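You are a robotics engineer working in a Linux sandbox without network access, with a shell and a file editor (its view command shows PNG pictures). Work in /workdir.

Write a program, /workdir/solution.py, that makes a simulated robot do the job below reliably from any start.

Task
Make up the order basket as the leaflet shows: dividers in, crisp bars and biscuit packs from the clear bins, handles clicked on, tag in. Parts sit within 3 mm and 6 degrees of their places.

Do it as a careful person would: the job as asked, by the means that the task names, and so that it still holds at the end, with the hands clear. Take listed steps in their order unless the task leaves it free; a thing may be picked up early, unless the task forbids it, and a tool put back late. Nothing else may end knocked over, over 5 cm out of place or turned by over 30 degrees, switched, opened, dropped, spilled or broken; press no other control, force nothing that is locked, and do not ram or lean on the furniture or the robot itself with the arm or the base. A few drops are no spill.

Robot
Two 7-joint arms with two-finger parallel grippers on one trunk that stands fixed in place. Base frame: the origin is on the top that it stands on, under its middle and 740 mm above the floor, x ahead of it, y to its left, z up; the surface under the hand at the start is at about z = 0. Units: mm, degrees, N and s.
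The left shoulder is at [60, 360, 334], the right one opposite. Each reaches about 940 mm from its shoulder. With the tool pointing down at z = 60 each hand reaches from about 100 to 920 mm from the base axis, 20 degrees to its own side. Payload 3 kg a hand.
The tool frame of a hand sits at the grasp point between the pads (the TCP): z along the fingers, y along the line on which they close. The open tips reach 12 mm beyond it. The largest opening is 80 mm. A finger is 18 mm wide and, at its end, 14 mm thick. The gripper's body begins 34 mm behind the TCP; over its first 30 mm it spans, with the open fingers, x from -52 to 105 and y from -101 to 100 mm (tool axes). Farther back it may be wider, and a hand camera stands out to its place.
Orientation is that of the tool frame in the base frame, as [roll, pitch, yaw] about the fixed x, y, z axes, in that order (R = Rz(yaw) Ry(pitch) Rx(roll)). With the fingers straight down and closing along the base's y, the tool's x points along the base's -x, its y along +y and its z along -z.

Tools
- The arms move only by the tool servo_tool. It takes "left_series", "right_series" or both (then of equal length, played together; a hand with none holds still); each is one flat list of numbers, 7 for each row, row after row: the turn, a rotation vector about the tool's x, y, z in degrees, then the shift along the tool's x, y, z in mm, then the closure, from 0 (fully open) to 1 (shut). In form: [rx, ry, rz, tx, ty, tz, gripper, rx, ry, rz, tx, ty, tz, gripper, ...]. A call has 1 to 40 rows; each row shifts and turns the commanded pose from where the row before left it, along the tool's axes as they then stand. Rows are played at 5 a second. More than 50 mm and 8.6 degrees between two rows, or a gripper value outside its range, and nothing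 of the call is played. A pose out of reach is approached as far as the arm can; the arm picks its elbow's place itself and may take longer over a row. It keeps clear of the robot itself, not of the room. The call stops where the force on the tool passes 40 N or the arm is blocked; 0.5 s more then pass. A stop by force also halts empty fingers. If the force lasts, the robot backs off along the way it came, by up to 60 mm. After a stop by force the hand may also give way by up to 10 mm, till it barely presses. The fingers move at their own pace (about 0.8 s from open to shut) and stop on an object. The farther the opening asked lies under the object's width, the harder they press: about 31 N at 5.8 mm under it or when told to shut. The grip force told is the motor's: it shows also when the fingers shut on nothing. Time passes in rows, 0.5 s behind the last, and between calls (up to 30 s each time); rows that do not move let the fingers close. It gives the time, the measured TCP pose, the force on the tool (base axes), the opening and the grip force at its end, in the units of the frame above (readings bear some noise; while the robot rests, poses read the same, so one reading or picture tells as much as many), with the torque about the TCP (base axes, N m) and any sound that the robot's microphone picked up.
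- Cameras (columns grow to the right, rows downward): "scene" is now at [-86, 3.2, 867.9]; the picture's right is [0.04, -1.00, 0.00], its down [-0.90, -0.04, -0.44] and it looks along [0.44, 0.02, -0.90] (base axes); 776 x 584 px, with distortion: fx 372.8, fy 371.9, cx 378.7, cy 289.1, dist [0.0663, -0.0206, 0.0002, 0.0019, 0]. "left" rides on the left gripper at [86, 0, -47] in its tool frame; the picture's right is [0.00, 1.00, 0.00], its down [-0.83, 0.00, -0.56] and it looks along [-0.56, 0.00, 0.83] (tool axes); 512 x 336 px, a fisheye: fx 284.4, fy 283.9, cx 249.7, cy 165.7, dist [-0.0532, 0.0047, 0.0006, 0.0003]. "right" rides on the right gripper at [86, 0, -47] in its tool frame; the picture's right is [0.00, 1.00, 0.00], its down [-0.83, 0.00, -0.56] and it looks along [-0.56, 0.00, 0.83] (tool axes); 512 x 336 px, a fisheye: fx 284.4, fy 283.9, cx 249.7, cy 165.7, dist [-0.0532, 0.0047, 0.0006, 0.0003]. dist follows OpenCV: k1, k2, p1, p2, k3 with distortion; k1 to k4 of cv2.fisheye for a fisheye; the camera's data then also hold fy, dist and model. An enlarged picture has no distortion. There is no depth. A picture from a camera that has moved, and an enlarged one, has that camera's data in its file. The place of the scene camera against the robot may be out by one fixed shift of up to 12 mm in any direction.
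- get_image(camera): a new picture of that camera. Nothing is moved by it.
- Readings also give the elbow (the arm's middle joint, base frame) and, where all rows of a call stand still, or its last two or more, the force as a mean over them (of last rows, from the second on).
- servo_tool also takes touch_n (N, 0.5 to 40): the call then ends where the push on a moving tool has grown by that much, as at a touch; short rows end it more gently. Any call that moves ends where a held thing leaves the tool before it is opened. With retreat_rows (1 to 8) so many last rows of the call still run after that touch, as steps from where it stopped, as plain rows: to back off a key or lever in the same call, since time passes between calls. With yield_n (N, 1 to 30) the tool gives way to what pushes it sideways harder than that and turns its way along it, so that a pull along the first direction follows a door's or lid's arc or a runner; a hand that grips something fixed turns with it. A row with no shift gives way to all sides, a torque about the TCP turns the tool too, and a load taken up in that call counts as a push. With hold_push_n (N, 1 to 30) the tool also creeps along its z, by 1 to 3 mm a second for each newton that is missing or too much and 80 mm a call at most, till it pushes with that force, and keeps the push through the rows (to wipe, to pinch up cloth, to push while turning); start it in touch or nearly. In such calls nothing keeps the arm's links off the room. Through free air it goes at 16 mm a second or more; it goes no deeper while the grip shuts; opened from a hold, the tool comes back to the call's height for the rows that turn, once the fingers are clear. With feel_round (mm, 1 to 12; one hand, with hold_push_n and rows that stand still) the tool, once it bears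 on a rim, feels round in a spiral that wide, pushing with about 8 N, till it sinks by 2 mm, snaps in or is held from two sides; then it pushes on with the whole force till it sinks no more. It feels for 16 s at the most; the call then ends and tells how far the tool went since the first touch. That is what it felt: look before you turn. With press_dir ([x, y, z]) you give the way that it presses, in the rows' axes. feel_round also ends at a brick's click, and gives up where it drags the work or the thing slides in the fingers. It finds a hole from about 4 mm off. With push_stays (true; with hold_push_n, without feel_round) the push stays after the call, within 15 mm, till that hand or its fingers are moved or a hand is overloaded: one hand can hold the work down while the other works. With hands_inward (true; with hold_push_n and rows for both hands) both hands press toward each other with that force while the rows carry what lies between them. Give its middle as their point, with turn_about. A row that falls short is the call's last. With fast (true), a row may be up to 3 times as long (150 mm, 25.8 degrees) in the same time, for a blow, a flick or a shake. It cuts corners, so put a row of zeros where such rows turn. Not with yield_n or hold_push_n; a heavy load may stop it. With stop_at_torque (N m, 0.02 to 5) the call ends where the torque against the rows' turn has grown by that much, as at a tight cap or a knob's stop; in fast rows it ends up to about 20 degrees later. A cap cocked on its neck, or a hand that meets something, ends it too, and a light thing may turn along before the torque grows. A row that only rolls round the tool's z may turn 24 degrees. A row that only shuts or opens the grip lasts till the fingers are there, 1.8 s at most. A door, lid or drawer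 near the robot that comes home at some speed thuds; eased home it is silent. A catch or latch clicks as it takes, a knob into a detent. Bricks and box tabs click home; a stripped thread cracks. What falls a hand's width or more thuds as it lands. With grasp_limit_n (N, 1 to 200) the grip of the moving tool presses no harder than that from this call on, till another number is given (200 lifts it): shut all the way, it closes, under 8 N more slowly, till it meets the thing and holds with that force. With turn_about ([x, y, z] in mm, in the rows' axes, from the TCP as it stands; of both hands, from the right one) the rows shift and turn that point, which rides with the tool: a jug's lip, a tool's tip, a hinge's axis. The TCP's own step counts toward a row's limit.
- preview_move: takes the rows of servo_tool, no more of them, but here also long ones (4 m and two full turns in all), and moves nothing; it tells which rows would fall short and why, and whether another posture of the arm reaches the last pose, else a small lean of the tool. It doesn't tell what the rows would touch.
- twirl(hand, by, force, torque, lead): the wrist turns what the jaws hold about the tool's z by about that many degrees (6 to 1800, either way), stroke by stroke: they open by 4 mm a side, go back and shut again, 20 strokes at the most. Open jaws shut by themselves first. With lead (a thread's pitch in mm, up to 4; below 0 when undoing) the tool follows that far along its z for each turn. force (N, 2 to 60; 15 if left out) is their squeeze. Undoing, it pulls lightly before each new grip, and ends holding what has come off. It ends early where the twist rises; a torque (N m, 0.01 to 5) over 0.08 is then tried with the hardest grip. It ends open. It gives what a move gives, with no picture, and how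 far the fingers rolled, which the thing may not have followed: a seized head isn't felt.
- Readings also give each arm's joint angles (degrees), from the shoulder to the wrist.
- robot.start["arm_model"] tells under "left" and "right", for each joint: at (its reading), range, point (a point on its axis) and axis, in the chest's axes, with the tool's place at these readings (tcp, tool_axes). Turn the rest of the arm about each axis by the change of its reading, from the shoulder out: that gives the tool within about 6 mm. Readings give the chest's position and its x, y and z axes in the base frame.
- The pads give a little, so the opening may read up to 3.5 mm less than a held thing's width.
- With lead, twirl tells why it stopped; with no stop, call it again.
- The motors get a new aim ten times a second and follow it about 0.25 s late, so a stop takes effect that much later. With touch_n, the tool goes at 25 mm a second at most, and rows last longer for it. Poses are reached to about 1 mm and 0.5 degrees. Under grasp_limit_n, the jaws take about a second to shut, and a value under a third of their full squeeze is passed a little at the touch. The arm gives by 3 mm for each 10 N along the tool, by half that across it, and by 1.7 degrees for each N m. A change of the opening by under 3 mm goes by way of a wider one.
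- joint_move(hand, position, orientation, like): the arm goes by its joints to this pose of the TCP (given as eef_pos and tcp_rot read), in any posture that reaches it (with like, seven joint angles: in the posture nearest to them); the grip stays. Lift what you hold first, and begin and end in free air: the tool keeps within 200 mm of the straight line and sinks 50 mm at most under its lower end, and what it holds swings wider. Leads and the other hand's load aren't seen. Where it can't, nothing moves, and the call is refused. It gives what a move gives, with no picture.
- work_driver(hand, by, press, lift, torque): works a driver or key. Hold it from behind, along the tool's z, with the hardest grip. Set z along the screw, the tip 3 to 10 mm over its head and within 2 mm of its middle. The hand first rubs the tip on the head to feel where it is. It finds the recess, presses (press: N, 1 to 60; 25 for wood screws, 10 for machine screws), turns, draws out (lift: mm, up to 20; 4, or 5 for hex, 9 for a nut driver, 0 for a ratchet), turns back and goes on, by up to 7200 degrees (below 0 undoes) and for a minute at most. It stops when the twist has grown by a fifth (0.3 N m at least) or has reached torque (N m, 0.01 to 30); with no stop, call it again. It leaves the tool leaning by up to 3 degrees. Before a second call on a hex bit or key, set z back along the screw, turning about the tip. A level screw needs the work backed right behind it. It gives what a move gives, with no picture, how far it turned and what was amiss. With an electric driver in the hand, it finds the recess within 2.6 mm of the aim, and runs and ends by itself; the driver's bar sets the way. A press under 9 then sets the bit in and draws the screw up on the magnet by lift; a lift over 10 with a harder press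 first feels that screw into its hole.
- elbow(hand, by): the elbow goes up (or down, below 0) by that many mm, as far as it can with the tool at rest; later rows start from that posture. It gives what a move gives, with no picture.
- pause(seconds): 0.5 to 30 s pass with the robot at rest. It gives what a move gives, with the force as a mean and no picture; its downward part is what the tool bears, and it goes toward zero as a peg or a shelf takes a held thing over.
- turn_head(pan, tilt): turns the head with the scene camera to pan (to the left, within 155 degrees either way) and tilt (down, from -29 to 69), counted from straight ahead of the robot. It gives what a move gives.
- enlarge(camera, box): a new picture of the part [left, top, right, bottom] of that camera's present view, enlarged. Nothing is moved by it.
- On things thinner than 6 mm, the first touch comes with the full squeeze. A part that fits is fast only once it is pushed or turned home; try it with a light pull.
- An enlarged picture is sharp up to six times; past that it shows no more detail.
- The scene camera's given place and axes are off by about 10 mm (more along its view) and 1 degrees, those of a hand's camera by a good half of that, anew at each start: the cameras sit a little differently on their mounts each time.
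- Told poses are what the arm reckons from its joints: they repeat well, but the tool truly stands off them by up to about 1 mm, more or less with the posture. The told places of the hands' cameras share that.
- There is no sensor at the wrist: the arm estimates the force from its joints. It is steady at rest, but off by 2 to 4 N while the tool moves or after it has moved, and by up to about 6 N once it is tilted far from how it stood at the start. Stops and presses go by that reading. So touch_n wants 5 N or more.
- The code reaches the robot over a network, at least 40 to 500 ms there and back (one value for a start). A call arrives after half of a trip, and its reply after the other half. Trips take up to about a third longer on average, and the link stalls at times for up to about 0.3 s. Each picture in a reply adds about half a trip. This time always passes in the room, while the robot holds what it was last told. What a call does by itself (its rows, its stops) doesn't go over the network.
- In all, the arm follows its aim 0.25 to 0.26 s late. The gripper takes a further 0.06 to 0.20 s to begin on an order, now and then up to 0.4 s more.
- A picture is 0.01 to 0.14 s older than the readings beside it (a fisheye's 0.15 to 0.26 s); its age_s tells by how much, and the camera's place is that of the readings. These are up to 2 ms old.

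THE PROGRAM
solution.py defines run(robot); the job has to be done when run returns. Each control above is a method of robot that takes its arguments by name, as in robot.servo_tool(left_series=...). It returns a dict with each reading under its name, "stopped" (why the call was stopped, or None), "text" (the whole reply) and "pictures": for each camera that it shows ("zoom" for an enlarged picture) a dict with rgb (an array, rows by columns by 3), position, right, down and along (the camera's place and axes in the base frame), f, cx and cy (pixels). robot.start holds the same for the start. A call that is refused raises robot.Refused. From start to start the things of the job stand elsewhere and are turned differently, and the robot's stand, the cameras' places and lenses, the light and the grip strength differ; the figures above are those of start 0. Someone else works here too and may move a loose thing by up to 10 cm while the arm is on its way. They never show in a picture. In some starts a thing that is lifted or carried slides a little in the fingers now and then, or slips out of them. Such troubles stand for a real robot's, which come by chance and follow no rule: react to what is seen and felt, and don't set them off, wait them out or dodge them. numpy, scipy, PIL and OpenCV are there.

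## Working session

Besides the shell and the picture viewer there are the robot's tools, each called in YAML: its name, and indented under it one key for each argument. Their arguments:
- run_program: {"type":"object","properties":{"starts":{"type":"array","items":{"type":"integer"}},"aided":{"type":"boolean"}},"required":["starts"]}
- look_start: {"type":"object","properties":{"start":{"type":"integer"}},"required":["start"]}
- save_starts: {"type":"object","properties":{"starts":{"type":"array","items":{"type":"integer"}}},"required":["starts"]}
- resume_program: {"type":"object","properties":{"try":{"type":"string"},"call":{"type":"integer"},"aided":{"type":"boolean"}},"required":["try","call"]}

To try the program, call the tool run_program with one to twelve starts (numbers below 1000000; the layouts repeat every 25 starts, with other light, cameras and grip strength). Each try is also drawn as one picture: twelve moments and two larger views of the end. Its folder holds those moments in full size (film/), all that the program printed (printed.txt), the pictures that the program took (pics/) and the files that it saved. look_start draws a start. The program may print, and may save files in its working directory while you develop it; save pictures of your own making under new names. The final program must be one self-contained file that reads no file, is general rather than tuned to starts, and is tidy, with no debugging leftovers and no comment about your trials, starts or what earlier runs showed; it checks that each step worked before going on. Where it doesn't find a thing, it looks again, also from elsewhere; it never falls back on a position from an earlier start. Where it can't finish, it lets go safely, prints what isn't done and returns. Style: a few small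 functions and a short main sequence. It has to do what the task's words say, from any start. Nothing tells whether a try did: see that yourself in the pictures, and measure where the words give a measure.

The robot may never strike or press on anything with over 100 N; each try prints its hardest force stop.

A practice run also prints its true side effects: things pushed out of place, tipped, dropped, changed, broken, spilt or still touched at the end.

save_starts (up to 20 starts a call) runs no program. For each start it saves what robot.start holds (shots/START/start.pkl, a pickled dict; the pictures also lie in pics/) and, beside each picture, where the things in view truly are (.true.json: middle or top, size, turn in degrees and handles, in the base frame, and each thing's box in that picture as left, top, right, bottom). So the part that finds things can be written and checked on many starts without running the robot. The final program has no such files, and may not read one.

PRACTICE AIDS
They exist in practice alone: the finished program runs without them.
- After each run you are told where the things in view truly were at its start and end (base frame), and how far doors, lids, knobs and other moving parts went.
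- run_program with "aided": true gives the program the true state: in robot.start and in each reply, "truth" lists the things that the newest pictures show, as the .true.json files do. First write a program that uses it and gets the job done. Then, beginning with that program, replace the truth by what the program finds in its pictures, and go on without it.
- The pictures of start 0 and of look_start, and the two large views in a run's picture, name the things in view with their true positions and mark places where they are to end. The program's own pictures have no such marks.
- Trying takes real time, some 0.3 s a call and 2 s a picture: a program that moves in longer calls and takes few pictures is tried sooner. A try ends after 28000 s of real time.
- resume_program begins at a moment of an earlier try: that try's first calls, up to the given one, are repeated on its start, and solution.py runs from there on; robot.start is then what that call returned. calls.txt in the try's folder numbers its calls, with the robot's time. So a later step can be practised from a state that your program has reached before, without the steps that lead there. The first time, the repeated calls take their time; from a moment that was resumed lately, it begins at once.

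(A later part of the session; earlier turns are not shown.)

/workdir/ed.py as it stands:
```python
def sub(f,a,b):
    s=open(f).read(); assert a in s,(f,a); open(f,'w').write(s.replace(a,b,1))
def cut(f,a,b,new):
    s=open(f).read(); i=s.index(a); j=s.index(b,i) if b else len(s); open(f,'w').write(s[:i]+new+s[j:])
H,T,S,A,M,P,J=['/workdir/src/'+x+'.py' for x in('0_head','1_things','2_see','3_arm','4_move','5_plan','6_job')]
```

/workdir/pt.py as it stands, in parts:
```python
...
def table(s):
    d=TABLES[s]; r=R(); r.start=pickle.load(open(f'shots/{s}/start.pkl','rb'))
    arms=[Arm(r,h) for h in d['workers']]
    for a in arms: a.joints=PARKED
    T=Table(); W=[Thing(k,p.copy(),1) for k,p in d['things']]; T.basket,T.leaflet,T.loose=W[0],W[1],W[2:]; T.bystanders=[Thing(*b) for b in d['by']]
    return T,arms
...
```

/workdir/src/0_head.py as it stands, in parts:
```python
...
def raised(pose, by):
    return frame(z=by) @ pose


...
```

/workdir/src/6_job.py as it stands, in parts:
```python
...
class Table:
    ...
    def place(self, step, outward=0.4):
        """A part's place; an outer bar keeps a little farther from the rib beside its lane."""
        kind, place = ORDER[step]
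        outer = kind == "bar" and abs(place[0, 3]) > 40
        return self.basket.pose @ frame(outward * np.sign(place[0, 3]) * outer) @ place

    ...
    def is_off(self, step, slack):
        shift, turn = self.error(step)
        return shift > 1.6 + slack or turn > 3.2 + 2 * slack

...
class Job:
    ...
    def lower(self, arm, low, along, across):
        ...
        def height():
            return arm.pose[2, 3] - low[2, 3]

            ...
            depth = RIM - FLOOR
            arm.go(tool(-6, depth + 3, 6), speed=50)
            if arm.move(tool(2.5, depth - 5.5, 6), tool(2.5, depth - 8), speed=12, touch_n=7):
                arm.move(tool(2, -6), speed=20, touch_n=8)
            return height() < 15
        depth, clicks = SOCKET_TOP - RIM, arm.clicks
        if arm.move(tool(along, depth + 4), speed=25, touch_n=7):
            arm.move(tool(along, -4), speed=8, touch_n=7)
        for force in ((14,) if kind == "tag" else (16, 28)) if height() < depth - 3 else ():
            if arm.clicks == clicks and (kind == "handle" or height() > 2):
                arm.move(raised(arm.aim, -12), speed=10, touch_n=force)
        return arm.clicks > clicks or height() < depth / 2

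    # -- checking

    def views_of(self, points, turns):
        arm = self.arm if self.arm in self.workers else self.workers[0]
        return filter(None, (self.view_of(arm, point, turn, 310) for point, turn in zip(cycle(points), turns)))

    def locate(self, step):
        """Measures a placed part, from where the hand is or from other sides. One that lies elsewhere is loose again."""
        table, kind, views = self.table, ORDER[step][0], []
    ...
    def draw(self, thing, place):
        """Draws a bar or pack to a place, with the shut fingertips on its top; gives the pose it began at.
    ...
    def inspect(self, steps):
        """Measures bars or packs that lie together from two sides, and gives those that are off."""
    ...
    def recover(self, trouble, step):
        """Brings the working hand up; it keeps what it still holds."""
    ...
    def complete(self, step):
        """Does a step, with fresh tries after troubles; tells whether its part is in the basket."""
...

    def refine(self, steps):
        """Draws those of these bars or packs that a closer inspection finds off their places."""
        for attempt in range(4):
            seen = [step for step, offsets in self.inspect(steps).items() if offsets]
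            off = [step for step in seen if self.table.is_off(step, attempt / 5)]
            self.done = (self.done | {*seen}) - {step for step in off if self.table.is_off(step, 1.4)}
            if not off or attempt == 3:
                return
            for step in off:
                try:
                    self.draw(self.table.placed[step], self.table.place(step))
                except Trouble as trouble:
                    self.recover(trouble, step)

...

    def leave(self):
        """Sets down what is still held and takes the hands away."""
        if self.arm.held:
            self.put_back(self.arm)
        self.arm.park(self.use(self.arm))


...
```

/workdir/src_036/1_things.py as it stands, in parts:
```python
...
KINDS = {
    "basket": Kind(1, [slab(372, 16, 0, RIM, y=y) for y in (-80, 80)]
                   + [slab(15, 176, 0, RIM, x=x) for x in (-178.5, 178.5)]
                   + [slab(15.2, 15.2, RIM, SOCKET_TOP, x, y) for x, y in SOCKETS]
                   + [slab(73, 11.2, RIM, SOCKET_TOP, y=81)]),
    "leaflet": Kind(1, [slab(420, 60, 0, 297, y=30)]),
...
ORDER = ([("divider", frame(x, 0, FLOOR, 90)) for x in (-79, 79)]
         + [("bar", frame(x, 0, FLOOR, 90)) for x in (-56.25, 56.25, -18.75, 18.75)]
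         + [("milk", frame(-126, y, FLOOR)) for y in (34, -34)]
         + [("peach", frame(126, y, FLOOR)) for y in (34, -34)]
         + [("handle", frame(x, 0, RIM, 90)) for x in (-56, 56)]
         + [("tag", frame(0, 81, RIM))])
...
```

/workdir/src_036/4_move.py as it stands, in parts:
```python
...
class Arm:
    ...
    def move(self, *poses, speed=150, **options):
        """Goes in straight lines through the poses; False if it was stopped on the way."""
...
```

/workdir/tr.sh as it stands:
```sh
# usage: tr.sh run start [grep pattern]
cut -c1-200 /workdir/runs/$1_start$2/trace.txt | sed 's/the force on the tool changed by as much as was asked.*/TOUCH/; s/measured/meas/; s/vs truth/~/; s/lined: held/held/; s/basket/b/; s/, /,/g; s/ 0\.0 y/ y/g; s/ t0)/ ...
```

```bash
cd /workdir && python3 - <<'E'
from ed import *
cut(J,'''        for force in ((14,)''','''    # -- checking''','''        if kind == "tag" and 2 < height() < depth - 2:
            arm.move(raised(arm.aim, -height() - 4), speed=8, touch_n=14)
        for force in (16, 28) if kind == "handle" and height() < depth - 4 else ():
            arm.move(raised(arm.aim, -12), speed=10, touch_n=force)
            if arm.clicks > clicks:
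                return True
        return arm.clicks > clicks or height() < depth / 2

''')
cut(J,'''    def refine(self, steps):''','''    def leave(self):''','''    def refine(self, steps, slack=0.0):
        """Draws those of these bars or packs that a closer inspection finds off their places."""
        for attempt in range(4):
            seen = [step for step, offsets in self.inspect(steps).items() if offsets]
            off = [step for step in seen if self.table.is_off(step, max(slack, attempt / 5))]
            self.done = (self.done | {*seen}) - {step for step in off if self.table.is_off(step, 1.4)}
            if not off or attempt == 3:
                return
            for step in off:
                try:
                    self.draw(self.table.placed[step], self.table.place(step))
                except Trouble as trouble:
                    self.recover(trouble, step)

    def make_up(self):
        """Does the steps in their order, and in the end checks that nothing has been shaken out of its place."""
        lying = []
        for kind, steps in groupby(range(len(ORDER)), key=lambda step: ORDER[step][0]):
            steps = list(steps)
            if not all(self.complete(step) for step in steps):
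                return
            if not KINDS[kind].stands:
                self.refine(steps)
                lying.append(steps)
        for steps in lying:
            self.refine(steps, slack=1)

''')
E
sh tr.sh 040 1000 '.' | cut -c1-170 | sed -n '/PICK handle/,$p' | head -16
```

```text
[460 t=1209] PICK handle [449.5,-266.0] right cost 0.3 [16.0,87.0] 0 10 (0,0,0)
[464 t=1217]   seen (-0.0 0.2 y-0.1)
[470 t=1229]   picked 9.3 9.2
[472 t=1233]   held 0.69/0.99/0.97 (-2.8 -0.4 7.0 y-0.5 t4) slid [0.0,-0.0,-0.3] pitch -0.0 b 0.96/0.70/0.60 (0.1 0.2 y-0.4) fall 0 tilt 0 cam 180/-1
[474 t=1235]   held 0.70/0.99/0.98 (-2.7 0.2 7.0 y-0.4 t4) slid [0.0,-0.0,-0.3] pitch -0.0 b 0.88/0.69/0.58 (0.1 0.1 y-0.3) fall 0 tilt 0 cam 180/-1
   [477 servo_tool t=1243] {'stopped': 'stopped in row 7 (right hand): TOUCH','heard': 'snap'}
[477 t=1243]   lowered True (0,0) [-0.6,0.8,6.1] [1.4,0.4,-1.2]
[482 t=1249]   meas handle True 0.90/0.97/0.95 [0.0,-0.0,0.0] yaw -0.0 ~ (0.5 0.9 y0.7) b 0.91/0.72/0.67 (-0.9 0.2 y-0.3)
[482 t=1249] PICK handle [464.5,429.8] left cost 1.1 [16.0,87.0] 0 10 (0,0,0)
[490 t=1269]   seen (-0.3 -0.8 y-0.5)
[496 t=1280]   picked 9.2 9.2
[499 t=1285]   held 0.53/0.92/0.82 (-0.9 0.1 y-0.3) slid [0.0,0.0,-0.1] pitch -0.0 b 0.83/0.82/0.79 (-0.4 -0.2 y-0.3) fall 0 tilt 0 cam 180/-1
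[501 t=1287]   held 0.62/0.87/0.84 (-1.4 0.6 3.0 y-0.3 t2) slid [0.0,0.0,-0.1] pitch -0.0 b 0.61/0.88/0.82 (-1.2 -0.1 y-0.3) fall 0 tilt 0 cam 180/-1
   [504 servo_tool t=1294] {'stopped': 'stopped in row 6 (left hand): TOUCH','heard': 'snap'}
[504 t=1294]   lowered True (0,0) [-0.5,-0.1,2.5] [1.7,-0.6,1.9]
[509 t=1300]   meas handle True 0.92/0.97/0.95 [0.0,0.0,0.0] yaw -0.0 ~ (-0.1 0.6 y-0.4) b 0.93/0.83/0.76 (-0.6 0.3 y-0.4)
```

```bash
cd /workdir && sh mk.sh && wc -l src/*.py solution.py && cat src/6_job.py
```

```text
    78 src/0_head.py
    95 src/1_things.py
   356 src/2_see.py
   172 src/3_arm.py
   114 src/4_move.py
   205 src/5_plan.py
   567 src/6_job.py
  1735 solution.py
  3322 total


# ------------------------------------------------------------------------------- what is known

SEARCH = ((0, 0), (0, 0), (2.2, 0), (-2.2, 0), (0, 2), (0, -2), (4.2, 0), (-4.2, 0))
LENGTHWISE = [frame(x) for x in (9, -9, 18, -18)]
COCKED = [frame(z=38 + abs(tilt), pitch=tilt) @ frame(z=-38) for tilt in (10, -10, 20, -20, 30, -30)]
PARTS = ("handle", "bar", "peach", "milk", "tag", "divider")


class Table:
    """The things that have been seen, and which of them are in their places."""

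    def __init__(self):
        self.basket, self.leaflet = None, None
        self.loose, self.placed, self.bystanders = [], {}, []

    def things(self):
        return [thing for thing in (self.basket, self.leaflet, *self.loose, *self.placed.values()) if thing]

    def covers(self, without=None):
        """What may hide a thing from a camera."""
        return FIXED + [b for thing in self.things() if thing is not without and thing.kind not in BINS
                        for b in thing.blocks()]

    def obstacles(self, without=None):
        """The things and the walls. The wall ahead is right behind the leaflet; farther left, signs lean on it."""
        ahead = carry(self.leaflet.pose, np.array([[-210, 195, 0], [210, 195, 0]]))[:, 0].max() if self.leaflet else 700
        walls = [block(frame(ahead + 500), (500, 3000, 3000)), block(frame(0, 1520), (3000, 500, 3000))]
        walls += [block(frame(ahead, self.basket.pose[1, 3] + 1190), (250, 500, 280))] if self.basket else []
        return walls + [b for thing in self.things() + self.bystanders if thing is not without for b in thing.blocks()]

    def place(self, step, outward=0.4):
        """A part's place; an outer bar keeps a little farther from the rib beside its lane."""
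        kind, place = ORDER[step]
        outer = kind == "bar" and abs(place[0, 3]) > 40
        return self.basket.pose @ frame(outward * np.sign(place[0, 3]) * outer) @ place

    def landing(self, step):
        return self.place(step, outward=2)

    def set_basket(self, pose):
        for thing in self.placed.values():
            thing.pose = pose @ inv(self.basket.pose) @ thing.pose
        self.basket = Thing("basket", pose)

    def follow_basket(self, view, load=()):
        """Corrects the basket's pose by a view, and tells whether that showed it."""
        covers = FIXED + list(load) + [b for thing in self.placed.values() for b in thing.blocks()]
        seen = sight(view, self.basket, covers, STANDING)
        for found in find([view], "basket", FIXED) if seen.support < 0.7 else ():
            found.pose = nearer_way_round(found.pose, self.basket.pose)
            seen = max(seen, sight(view, found, covers, STANDING), key=lambda seen: seen.support)
        if seen.support >= 0.6 and seen.shown > 0.2:
            self.set_basket(upright(seen.pose @ frame(z=RIM), 0))
            return True

    def update(self, views, search=False):
        """Corrects the loose parts by the views; with search, or where one is gone, looks for more."""
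        for thing in list(self.loose):
            now = weigh(views, thing, self.covers(thing))
            if now.votes > 0.04:
                thing.pose = upright(now.pose, 0) @ inv(upright(thing.pose, 0)) @ thing.pose
                thing.votes += now.votes
            elif now.votes < -0.06:
                self.loose.remove(thing)
                search = True
        for kind in PARTS if search else ():
            found = find(views, kind, self.covers())
            self.loose += [thing for thing in found if gap(thing.pose, self.basket.pose) < 850]
        for kind in BINS if search else ():
            taken = [thing for thing in self.things() if thing.kind in ("basket", "leaflet", *BINS)]
            found = [] if self.candidates(kind) else find(views, kind, self.covers())
            self.loose += [thing for thing in found if all(gap(thing.pose, other.pose) > 150 for other in taken)][:1]
        for kind in BYSTANDERS:
            found = [] if any(thing.kind == kind for thing in self.bystanders) else find(views, kind, FIXED)
            self.bystanders += [thing for thing in found if gap(thing.pose, self.basket.pose) > 520][:1]

    def candidates(self, kind):
        """The surest loose parts of a kind, as many as are still needed."""
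        needed = KINDS[kind].count - sum(thing.kind == kind for thing in self.placed.values())
        return sorted((thing for thing in self.loose if thing.kind == kind), key=lambda thing: -thing.votes)[:needed]

    def error(self, step):
        """How far a placed part is from its place, and how far it is turned from it."""
        pose, place = self.placed[step].pose, self.place(step)
        return gap(pose, place), norm(turn_between(pose, place))

    def is_off(self, step, slack):
        shift, turn = self.error(step)
        return shift > 1.6 + slack or turn > 3.2 + 2 * slack

    def measure_upright(self, view, step):
        """Tells whether a view shows an upright part from the side, and notes it if that sits cocked in its slot."""
        thing, place = self.placed[step], self.place(step)
        for move in [frame(), *COCKED] if abs((inv(place) @ view.pose)[1, 3]) > 50 else ():
            seen = sight(view, Thing(thing.kind, place @ move), self.covers(thing), (3, 1, 3, 1, 3, 1))
            cocked = norm(turn_between(seen.pose, place)) > 8
            if seen.support > (0.7 if cocked else 0.55) and seen.shown > 0.3:
                thing.pose = seen.pose if cocked else place
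                return True

    def measure(self, view, step, search=False):
        """Corrects a placed part's pose by a view, and tells whether that showed it well."""
        thing = self.placed[step]
        if KINDS[thing.kind].stands:
            return self.measure_upright(view, step)
        covers = self.covers(thing)
        moves = [*LENGTHWISE, frame(0, 7), frame(0, -7), frame(yaw=15), frame(yaw=-15)]
        for other in find([view], thing.kind, covers) if search else ():
            moves += [inv(thing.pose) @ upright(other.pose, FLOOR)] * bool(gap(other.pose, self.place(step)) < 60)
        seen = sight_near(view, thing, covers, (8, 8, 0.5, 8, 0.3, 0.3), moves)
        if seen:
            thing.pose = nearer_way_round(seen.pose, self.place(step))
        return bool(seen)


# ------------------------------------------------------------------------------------ the job

class Job:
    def __init__(self, robot):
        self.arms = [Arm(robot, "right"), Arm(robot, "left")]
        self.workers, self.arm = list(self.arms), None
        self.table = Table()
        self.way, self.shunned, self.failed_arms = None, [], []
        self.done = set()

    def use(self, arm):
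        """Parks the other arm, and gives what this one has to keep clear of."""
        other, self.arm = next(other for other in self.arms if other is not arm), arm
        blocks = self.table.obstacles() + ([] if self.table.leaflet else [floor_at(270)])
        other.park(blocks + arm.blocks())
        return blocks + other.blocks()

    def costs_of(self, arms):
        return {arm: 0.7 * (arm is not self.arm) + self.failed_arms.count(arm) + (arm not in self.workers)
                for arm in arms}

    # -- looking round

    def get_ready(self):
        """Brings the hands up and away from the wall, finds the basket and measures the cameras on it."""
        for arm in self.arms:
            up = raised(arm.pose, max(350 - arm.pose[2, 3], 0))
            arm.go(up, frame(min(550 - up[0, 3], 0)) @ up)
        views = {arm: self.sweep(arm) for arm in self.arms[::-1]}
        found = find(sum(views.values(), []), "basket", FIXED, ROUGHLY) or find(self.comb(), "basket", FIXED, ROUGHLY)
        if not found:
            raise Trouble("the basket is not to be seen")
        self.table.basket = found[0]
        for arm in self.arms:
            views[arm] += self.measure_camera(arm)
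            for view in views[arm]:
                view.correct(arm.camera_fix)
        if not self.workers:
            raise Trouble("no camera could be measured")
        self.take_stock([view for arm in self.workers for view in views[arm]])

    def sweep(self, arm):
        views, blocks = [], self.use(arm)
        for posture in LOOKOUTS if arm.side == "right" else LOOKOUTS[:-1]:
            arm.travel(posture, blocks)
            views.append(arm.look())
        return views

    def comb(self, turn=0):
        """Closer views of the whole table."""
        views, middle = [], self.table.basket.pose[1, 3] if self.table.basket else -200
        for y, x in product(middle + np.arange(-520, 530, 260), (100, 350, 580)):
            arm = min(self.workers, key=lambda arm: abs(arm.linkage.points[0, 1] - y))
            views.append(self.view_of(arm, (x, y, 0), turn, 440))
        return [view for view in views if view]

    def view_of(self, arm, point, turn, distance):
        try:
            return arm.look_at(np.array(point), turn, distance, self.use(arm))
        except Trouble:
            return None

    def measure_camera(self, arm):
        """Calibrates an arm's camera on the basket; an arm that gets no good views of it does no work."""
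        views, basket = [], self.table.basket.pose
        for turn, along in ((0, -100), (-90, 0), (0, 100), (90, 0), (45, 0), (-45, 0)):
            point = (basket @ frame(along, 0, RIM))[:3, 3]
            if norm(basket[:2, 3] - arm.linkage.points[0, :2]) < 700:
                views += filter(None, [self.view_of(arm, point, turn, 360)])
            fix = calibrate(views, basket) if len(views) >= 4 else None
            if fix is not None:
                arm.camera_fix = fix
                return views
        self.workers.remove(arm)
        return []

    def take_stock(self, views):
        table = self.table
        for basket in find(views, "basket", FIXED)[:1]:
            table.set_basket(basket.pose)
        table.leaflet = next(iter(find(views, "leaflet", FIXED + table.basket.blocks())), table.leaflet)
        table.update(views, search=True)

    # -- fetching

    def hover(self, arm, way, without=None):
        """Brings an arm to the beginning of a way, and gives that pose."""
        self.way, blocks = way, self.use(arm)
        found = way.hover(arm, self.table.obstacles(without))
        if not found:
            raise Trouble("the arm finds no posture")
        arm.travel(found[0], blocks, found[2])
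        return found[2]

    def plan(self, step, things, obstacles):
        return plan_carry(self.costs_of(self.workers), things, self.table.landing(step), obstacles, self.shunned)

    def choose(self, step, attempt):
        """Plans how to fetch a part for this step; where none is known or in reach, looks round again."""
        table, kind = self.table, ORDER[step][0]
        in_the_way = [thing for thing in table.loose if thing.kind == kind and gap(thing.pose, table.place(step)) < 60]
        things = in_the_way or table.candidates(kind)
        plan = things and self.plan(step, things, table.obstacles)
        for thing in [] if KINDS[kind].stands else [plan.grasp[0]] if plan else things:
            if self.make_room(step, thing, plan.cost + thing.tries if plan else np.inf):
                plan = self.plan(step, things, table.obstacles)
                break
        if not plan:
            self.take_stock(self.comb((0, 60, -60)[attempt % 3]))
            raise Trouble("no %s was found within reach" % kind)
        return plan

    def make_room(self, step, thing, cost):
        """Draws a bar or pack to where it can be fetched for clearly less than this cost; tells whether it did."""
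        blocks, awkward = self.table.obstacles(thing), cost > 11 or thing.tries
        for freer in freer_places(thing, blocks, -1.5 if awkward else 0.5)[:5 if awkward else 1]:
            easier = self.plan(step, [freer], lambda _: blocks)
            if easier and easier.cost + 2 < cost and self.way_to_draw(thing, freer.pose):
                self.draw(thing, freer.pose)
                return True

    def confirm(self, thing, view):
        """Corrects what is known by a view; if that does not show this loose part, looks for it there."""
        votes = thing.votes
        self.table.update([view])
        if thing not in self.table.loose or thing.votes == votes:
            self.table.loose = [other for other in self.table.loose if other is not thing]
            self.table.update([view], search=True)
            raise Trouble("the %s is not where it was" % thing.kind)

    def look_at_part(self, arm, kind):
        """A view from where the hand is; it goes aside for an upright part, which shows little from above."""
        sides = [arm.aim @ frame(y=side) for side in (90, -90) if KINDS[kind].stands]
        for pose in sorted(sides, key=lambda pose: pose[0, 3]):
            if hand_clearance(np.linspace(arm.aim, pose, 4), arm.shape(), self.table.obstacles() + FIXED).min() > 10:
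                arm.move(pose)
                break
        return arm.look()

    def reach_round(self, arm, way, width):
        """Lowers the open fingers round a part; where one of them is stopped, a little aside."""
        low, clear = way.low, way.clear
        for aside in (frame(), frame(y=3.5), frame(y=-3.5)):
            arm.go(clear @ aside, speed=40)
            if arm.move(low @ aside, speed=25, touch_n=7):
                return
            if arm.pose[2, 3] < low[2, 3] + 10:
                arm.grip(width + 2)
                arm.move(low @ aside, speed=15, touch_n=7)
                return
            arm.go(clear @ aside, speed=40)
        raise Trouble("something is in the way of the fingers")

    def pick(self, plan):
        arm, (thing, hold, flip, skew, roll) = plan.arm, plan.grasp
        thing.tries += 1
        arm.grip(plan.way.opening)
        above, posture = self.hover(arm, plan.way, thing), arm.joints
        self.confirm(thing, self.look_at_part(arm, thing.kind))
        way = way_to_pick(*plan.grasp, self.table.obstacles(thing))
        if not way:
            raise Trouble("there is no room for the hand")
        arm.go(above, way.clear)
        self.reach_round(arm, way, hold.width)
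        arm.grip(0, grasp_limit_n=200 if KINDS[thing.kind].stands else 12)
        slack = abs(roll) / 4
        if not max(hold.width - 4, 1.5) < arm.opening < hold.width + 2.5 + slack:
            arm.grip(way.opening)
            raise Trouble("the fingers missed the %s" % thing.kind)
        self.table.loose.remove(thing)
        askew = np.clip((arm.opening - hold.width + 0.3) / (slack + 0.01), 0, 1)
        arm.held, arm.hold, arm.way_back, arm.failed_puts = thing, hold, (way, above, posture), 0
        deeper, arm.first_opening = way.low[2, 3] - arm.pose[2, 3], arm.opening
        arm.in_hand = inv(raised(frame(yaw=flip) @ hold.tool(roll=askew * roll), -deeper))
        arm.go(raised(arm.aim, 35), speed=60)
        arm.go(above)
        self.check_hold(arm)

    def check_hold(self, arm):
        """The pads give more when only their ends hold a plate: it has slid then, and is to be taken anew."""
        if KINDS[arm.held.kind].stands and arm.opening < arm.first_opening - 0.45:
            arm.failed_puts = 2
            raise Trouble("the %s has slid in the fingers" % arm.held.kind)

    def put_back(self, arm):
        """Sets the held part down where it was taken from."""
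        way, above, posture = arm.way_back
        self.shunned.append(way.low)
        arm.travel(posture, self.use(arm), above)
        arm.go(way.clear, speed=80)
        arm.move(raised(way.low, -2), speed=12, touch_n=9)
        self.table.loose.append(arm.held)
        self.let_go(arm, way, above)

    def let_go(self, arm, way, above):
        arm.held = None
        arm.grip(way.opening)
        arm.go(raised(arm.aim, way.clear[2, 3] - way.low[2, 3]), speed=60)
        arm.go(above)

    # -- putting in

    def line_up(self, arm, step, attitude):
        """The way to put the held part, by a fresh look at it and at the basket."""
        self.check_hold(arm)
        view, kind = arm.look(), arm.held.kind
        held, slides = Thing(kind, view.tool @ arm.in_hand), [*LENGTHWISE, frame(z=-6)]
        seen = kind in PACKS and sight_near(view, held, [], GRIPPED, slides) or sight(view, held, [], GRIPPED)
        if seen.support > 0.6 and not KINDS[kind].stands:
            arm.in_hand = inv(view.tool) @ seen.pose
        before = self.table.place(step)
        self.table.follow_basket(view, Thing(kind, arm.aim @ arm.in_hand).blocks())
        if gap(before, self.table.place(step)) > 15:
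            raise Trouble("the basket has been moved")
        ways = [(way.cost - 2 * (other == attitude), way) for way, other in self.ways_in(arm, step)
                if way and norm(np.subtract(other, attitude)) < 13]
        if not ways:
            raise Trouble("there is no room for the hand")
        return min(ways, key=lambda entry: entry[0])[1]

    def ways_in(self, arm, step):
        """The way to put the held part, for each attitude; the tag keeps its face to the front."""
        kind, landing, blocks = arm.held.kind, self.table.landing(step), self.table.obstacles()
        return [(way_to_put(kind, inv(arm.in_hand), arm.hold.width, landing, attitude, blocks), attitude)
                for attitude in attitudes(kind)[:1 if kind == "tag" else None]]

    def put(self, arm, step):
        kind, table = arm.held.kind, self.table
        arm.failed_puts += 1
        found = best_way({arm: 0}, self.ways_in(arm, step), table.obstacles(), self.shunned)
        if not found:
            raise Trouble("the hand finds no way to the place")
        _, way, attitude = found
        above = self.hover(arm, way)
        way = self.line_up(arm, step, attitude)
        arm.go(way.clear)
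        for along, across in SEARCH if KINDS[kind].stands else SEARCH[:1]:
            way = self.line_up(arm, step, attitude) if KINDS[kind].stands else way
            if self.lower(arm, way.low, along, across):
                table.placed[step] = Thing(kind, table.place(step))
                return self.let_go(arm, way, above)
            arm.go(raised(arm.pose, way.clear[2, 3] - arm.pose[2, 3]), way.clear, speed=40)
        raise Trouble("the %s does not go in" % kind)

    def lower(self, arm, low, along, across):
        """Lowers the held part to its place, a little aside of it; False if it stops on the way."""
        kind = arm.held.kind
        end = np.sign(arm.in_hand[0, 0]) * KINDS[kind].solids[0][1][0]

        def tool(out, height, tilt=0.0):
            """The tool's pose for the part's lower corner on the camera's side."""
            corner = frame(end + np.sign(end) * out, across, height, pitch=np.sign(end) * tilt)
            return low @ arm.in_hand @ corner @ frame(-end) @ inv(arm.in_hand)

        def height():
            return arm.pose[2, 3] - low[2, 3]

        if not KINDS[kind].stands:
            if not arm.move(low, speed=25, touch_n=7):
                arm.move(raised(arm.pose, 2))
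            return height() < 12
        if kind == "divider":
            depth = RIM - FLOOR
            arm.go(tool(-6, depth + 3, 6), speed=50)
            if arm.move(tool(2.5, depth - 5.5, 6), tool(2.5, depth - 8), speed=12, touch_n=7):
                arm.move(tool(2, -6), speed=20, touch_n=8)
            return height() < 15
        depth, clicks = SOCKET_TOP - RIM, arm.clicks
        if arm.move(tool(along, depth + 4), speed=25, touch_n=7):
            arm.move(tool(along, -4), speed=8, touch_n=7)
        if kind == "tag" and 2 < height() < depth - 2:
            arm.move(raised(arm.aim, -height() - 4), speed=8, touch_n=14)
        for force in (16, 28) if kind == "handle" and height() < depth - 4 else ():
            arm.move(raised(arm.aim, -12), speed=10, touch_n=force)
            if arm.clicks > clicks:
                return True
        return arm.clicks > clicks or height() < depth / 2

    # -- checking

    def views_of(self, points, turns):
        arm = self.arm if self.arm in self.workers else self.workers[0]
        return filter(None, (self.view_of(arm, point, turn, 310) for point, turn in zip(cycle(points), turns)))

    def locate(self, step):
        """Measures a placed part, from where the hand is or from other sides. One that lies elsewhere is loose again."""
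        table, kind, views = self.table, ORDER[step][0], []
        at_once = [self.look_at_part(self.arm, kind)] if self.arm in self.workers else []
        beside = carry(table.place(step), np.array([[0, 130, 0], [0, -130, 0]]) * KINDS[kind].stands)
        other_sides = self.views_of(beside, (0, 90, -90, 45, -45))
        for view in filter(table.follow_basket, chain(at_once, other_sides)):
            views.append(view)
            if table.measure(view, step, search=len(views) > 1):
                return
        unseen, needed = table.placed.pop(step), len(table.candidates(kind))
        table.update(views, search=True)
        table.loose = [thing for thing in table.loose if thing.kind != kind or gap(thing.pose, unseen.pose) > 40]
        if len(table.candidates(kind)) <= needed:
            table.placed[step] = unseen
        raise Trouble("the %s is not in its place" % kind)

    def way_to_draw(self, thing, place):
        """The best way with the hand upright or leaning back; failing that, leaning to any side."""
        blocks, arms = self.table.obstacles(thing), self.costs_of(self.arms)
        for leans in (product((0, 10, 20, 30), (0,)), product((-10, 0, 10, 20), (0, 10, -10))):
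            found = best_way(arms, ways_to_draw(thing, place, blocks, leans), blocks, self.shunned)
            if found:
                return found

    def draw(self, thing, place):
        """Draws a bar or pack to a place, with the shut fingertips on its top; gives the pose it began at.

        A bar that is met too high rides on a rib: rubbed lengthwise, it sinks into its lane.
        """
        found = self.way_to_draw(thing, place)
        if not found:
            raise Trouble("the hand finds no way to the %s" % thing.kind)
        arm, way, tool = found
        arm.grip(0, grasp_limit_n=200)
        above = self.hover(arm, way, thing)
        if thing in self.table.loose and arm in self.workers:
            self.confirm(thing, arm.look())
        low = thing.pose @ tool
        arm.go(raised(low, 36))
        arm.move(raised(low, -6), speed=15, touch_n=6)
        pressed = raised(arm.pose, -1.5)
        if thing.kind == "bar" and 6 < arm.pose[2, 3] - low[2, 3] < 18:
            stroke = [frame(*place[:2, 0] * along, -deeper) @ pressed for along, deeper in ((8, 1), (-8, 2))]
        else:
            lag = (place - thing.pose)[:2, 3] * 0.8 / max(gap(place, thing.pose), 2)
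            stroke = [frame(*lag, pressed[2, 3] - (place @ tool)[2, 3]) @ place @ tool]
        arm.move(pressed, *stroke, speed=10, touch_n=18)
        thing.pose = place
        arm.move(raised(arm.pose, 25), speed=50)
        arm.move(above)
        return way.low

    def settle(self, step):
        """Checks a part. A bar or pack that lies askew is drawn to its place; a cocked part counts as loose."""
        before, drawn_at = np.inf, None
        for attempt in range(5):
            self.locate(step)
            if not self.table.is_off(step, 0.6 + attempt / 6):
                return
            if KINDS[ORDER[step][0]].stands:
                self.table.loose.append(self.table.placed.pop(step))
                raise Trouble("the %s sits cocked" % ORDER[step][0])
            error = np.dot(self.table.error(step), (1, 0.5))
            if error > 0.6 * before:
                self.shunned.append(drawn_at)
            before, drawn_at = error, self.draw(self.table.placed[step], self.table.place(step))
        raise Trouble("the %s stays askew" % ORDER[step][0])

    def inspect(self, steps):
        """Measures bars or packs that lie together from two sides, and gives those that are off."""
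        table, offsets = self.table, {step: [] for step in steps}
        middle = np.mean([table.place(step)[:3, 3] for step in steps], axis=0)
        for view in self.views_of([middle + [0, 0, 30]], (90, -90, 0, 45, -45)):
            for step in steps if table.follow_basket(view) else ():
                if table.measure(view, step):
                    offset = inv(table.place(step)) @ table.placed[step].pose
                    offsets[step].append([*offset[:2, 3], 0, heading(offset)])
            if all(len(seen) > 2 or len(seen) == 2 and norm(np.subtract(*seen)[:2]) < 2 for seen in offsets.values()):
                break
        for step in filter(offsets.get, steps):
            table.placed[step].pose = table.place(step) @ frame(*np.median(offsets[step], axis=0))
        return offsets

    # -- steps and troubles

    def recover(self, trouble, step):
        """Brings the working hand up; it keeps what it still holds."""
        print("Step %d: %s" % (step + 1, trouble))
        arm = self.arm
        self.failed_arms.append(arm)
        self.shunned += [self.way.low] if self.way else []
        self.way = None
        if arm.held and arm.opening < max(arm.hold.width - 6, 1.5):
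            if norm((arm.pose - self.table.place(step))[:2, 3]) < 70:
                self.table.placed[step] = Thing(arm.held.kind, self.table.place(step))
            else:
                self.table.loose.append(arm.held)
            arm.held = None
        arm.move(raised(arm.pose, max(TRAVEL_HEIGHT + 80 * bool(arm.held) + 25 - arm.pose[2, 3], 1)), speed=100)

    def complete(self, step):
        """Does a step, with fresh tries after troubles; tells whether its part is in the basket."""
        self.failed_arms, unsettled = [], 0
        for attempt in range(12):
            try:
                if self.arm.held and self.arm.failed_puts >= 2:
                    self.put_back(self.arm)
                if step not in self.table.placed:
                    if not self.arm.held:
                        self.pick(self.choose(step, attempt))
                    self.put(self.arm, step)
                self.settle(step)
                self.done.add(step)
                break
            except Trouble as trouble:
                self.recover(trouble, step)
                unsettled += step in self.table.placed
                if unsettled >= 4:
                    break
        return step in self.table.placed

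    def refine(self, steps, slack=0.0):
        """Draws those of these bars or packs that a closer inspection finds off their places."""
        for attempt in range(4):
            seen = [step for step, offsets in self.inspect(steps).items() if offsets]
            off = [step for step in seen if self.table.is_off(step, max(slack, attempt / 5))]
            self.done = (self.done | {*seen}) - {step for step in off if self.table.is_off(step, 1.4)}
            if not off or attempt == 3:
                return
            for step in off:
                try:
                    self.draw(self.table.placed[step], self.table.place(step))
                except Trouble as trouble:
                    self.recover(trouble, step)

    def make_up(self):
        """Does the steps in their order, and in the end checks that nothing has been shaken out of its place."""
        lying = []
        for kind, steps in groupby(range(len(ORDER)), key=lambda step: ORDER[step][0]):
            steps = list(steps)
            if not all(self.complete(step) for step in steps):
                return
            if not KINDS[kind].stands:
                self.refine(steps)
                lying.append(steps)
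        for steps in lying:
            self.refine(steps, slack=1)

    def leave(self):
        """Sets down what is still held and takes the hands away."""
        if self.arm.held:
            self.put_back(self.arm)
        self.arm.park(self.use(self.arm))


def run(robot):
    job = Job(robot)
    try:
        job.get_ready()
        job.make_up()
        job.leave()
    except Trouble as trouble:
        print("Stopped:", trouble)
    left = [kind for step, (kind, _) in enumerate(ORDER) if step not in job.done]
    print("Not done: " + ", ".join(left) if left else "The basket is made up.")
```

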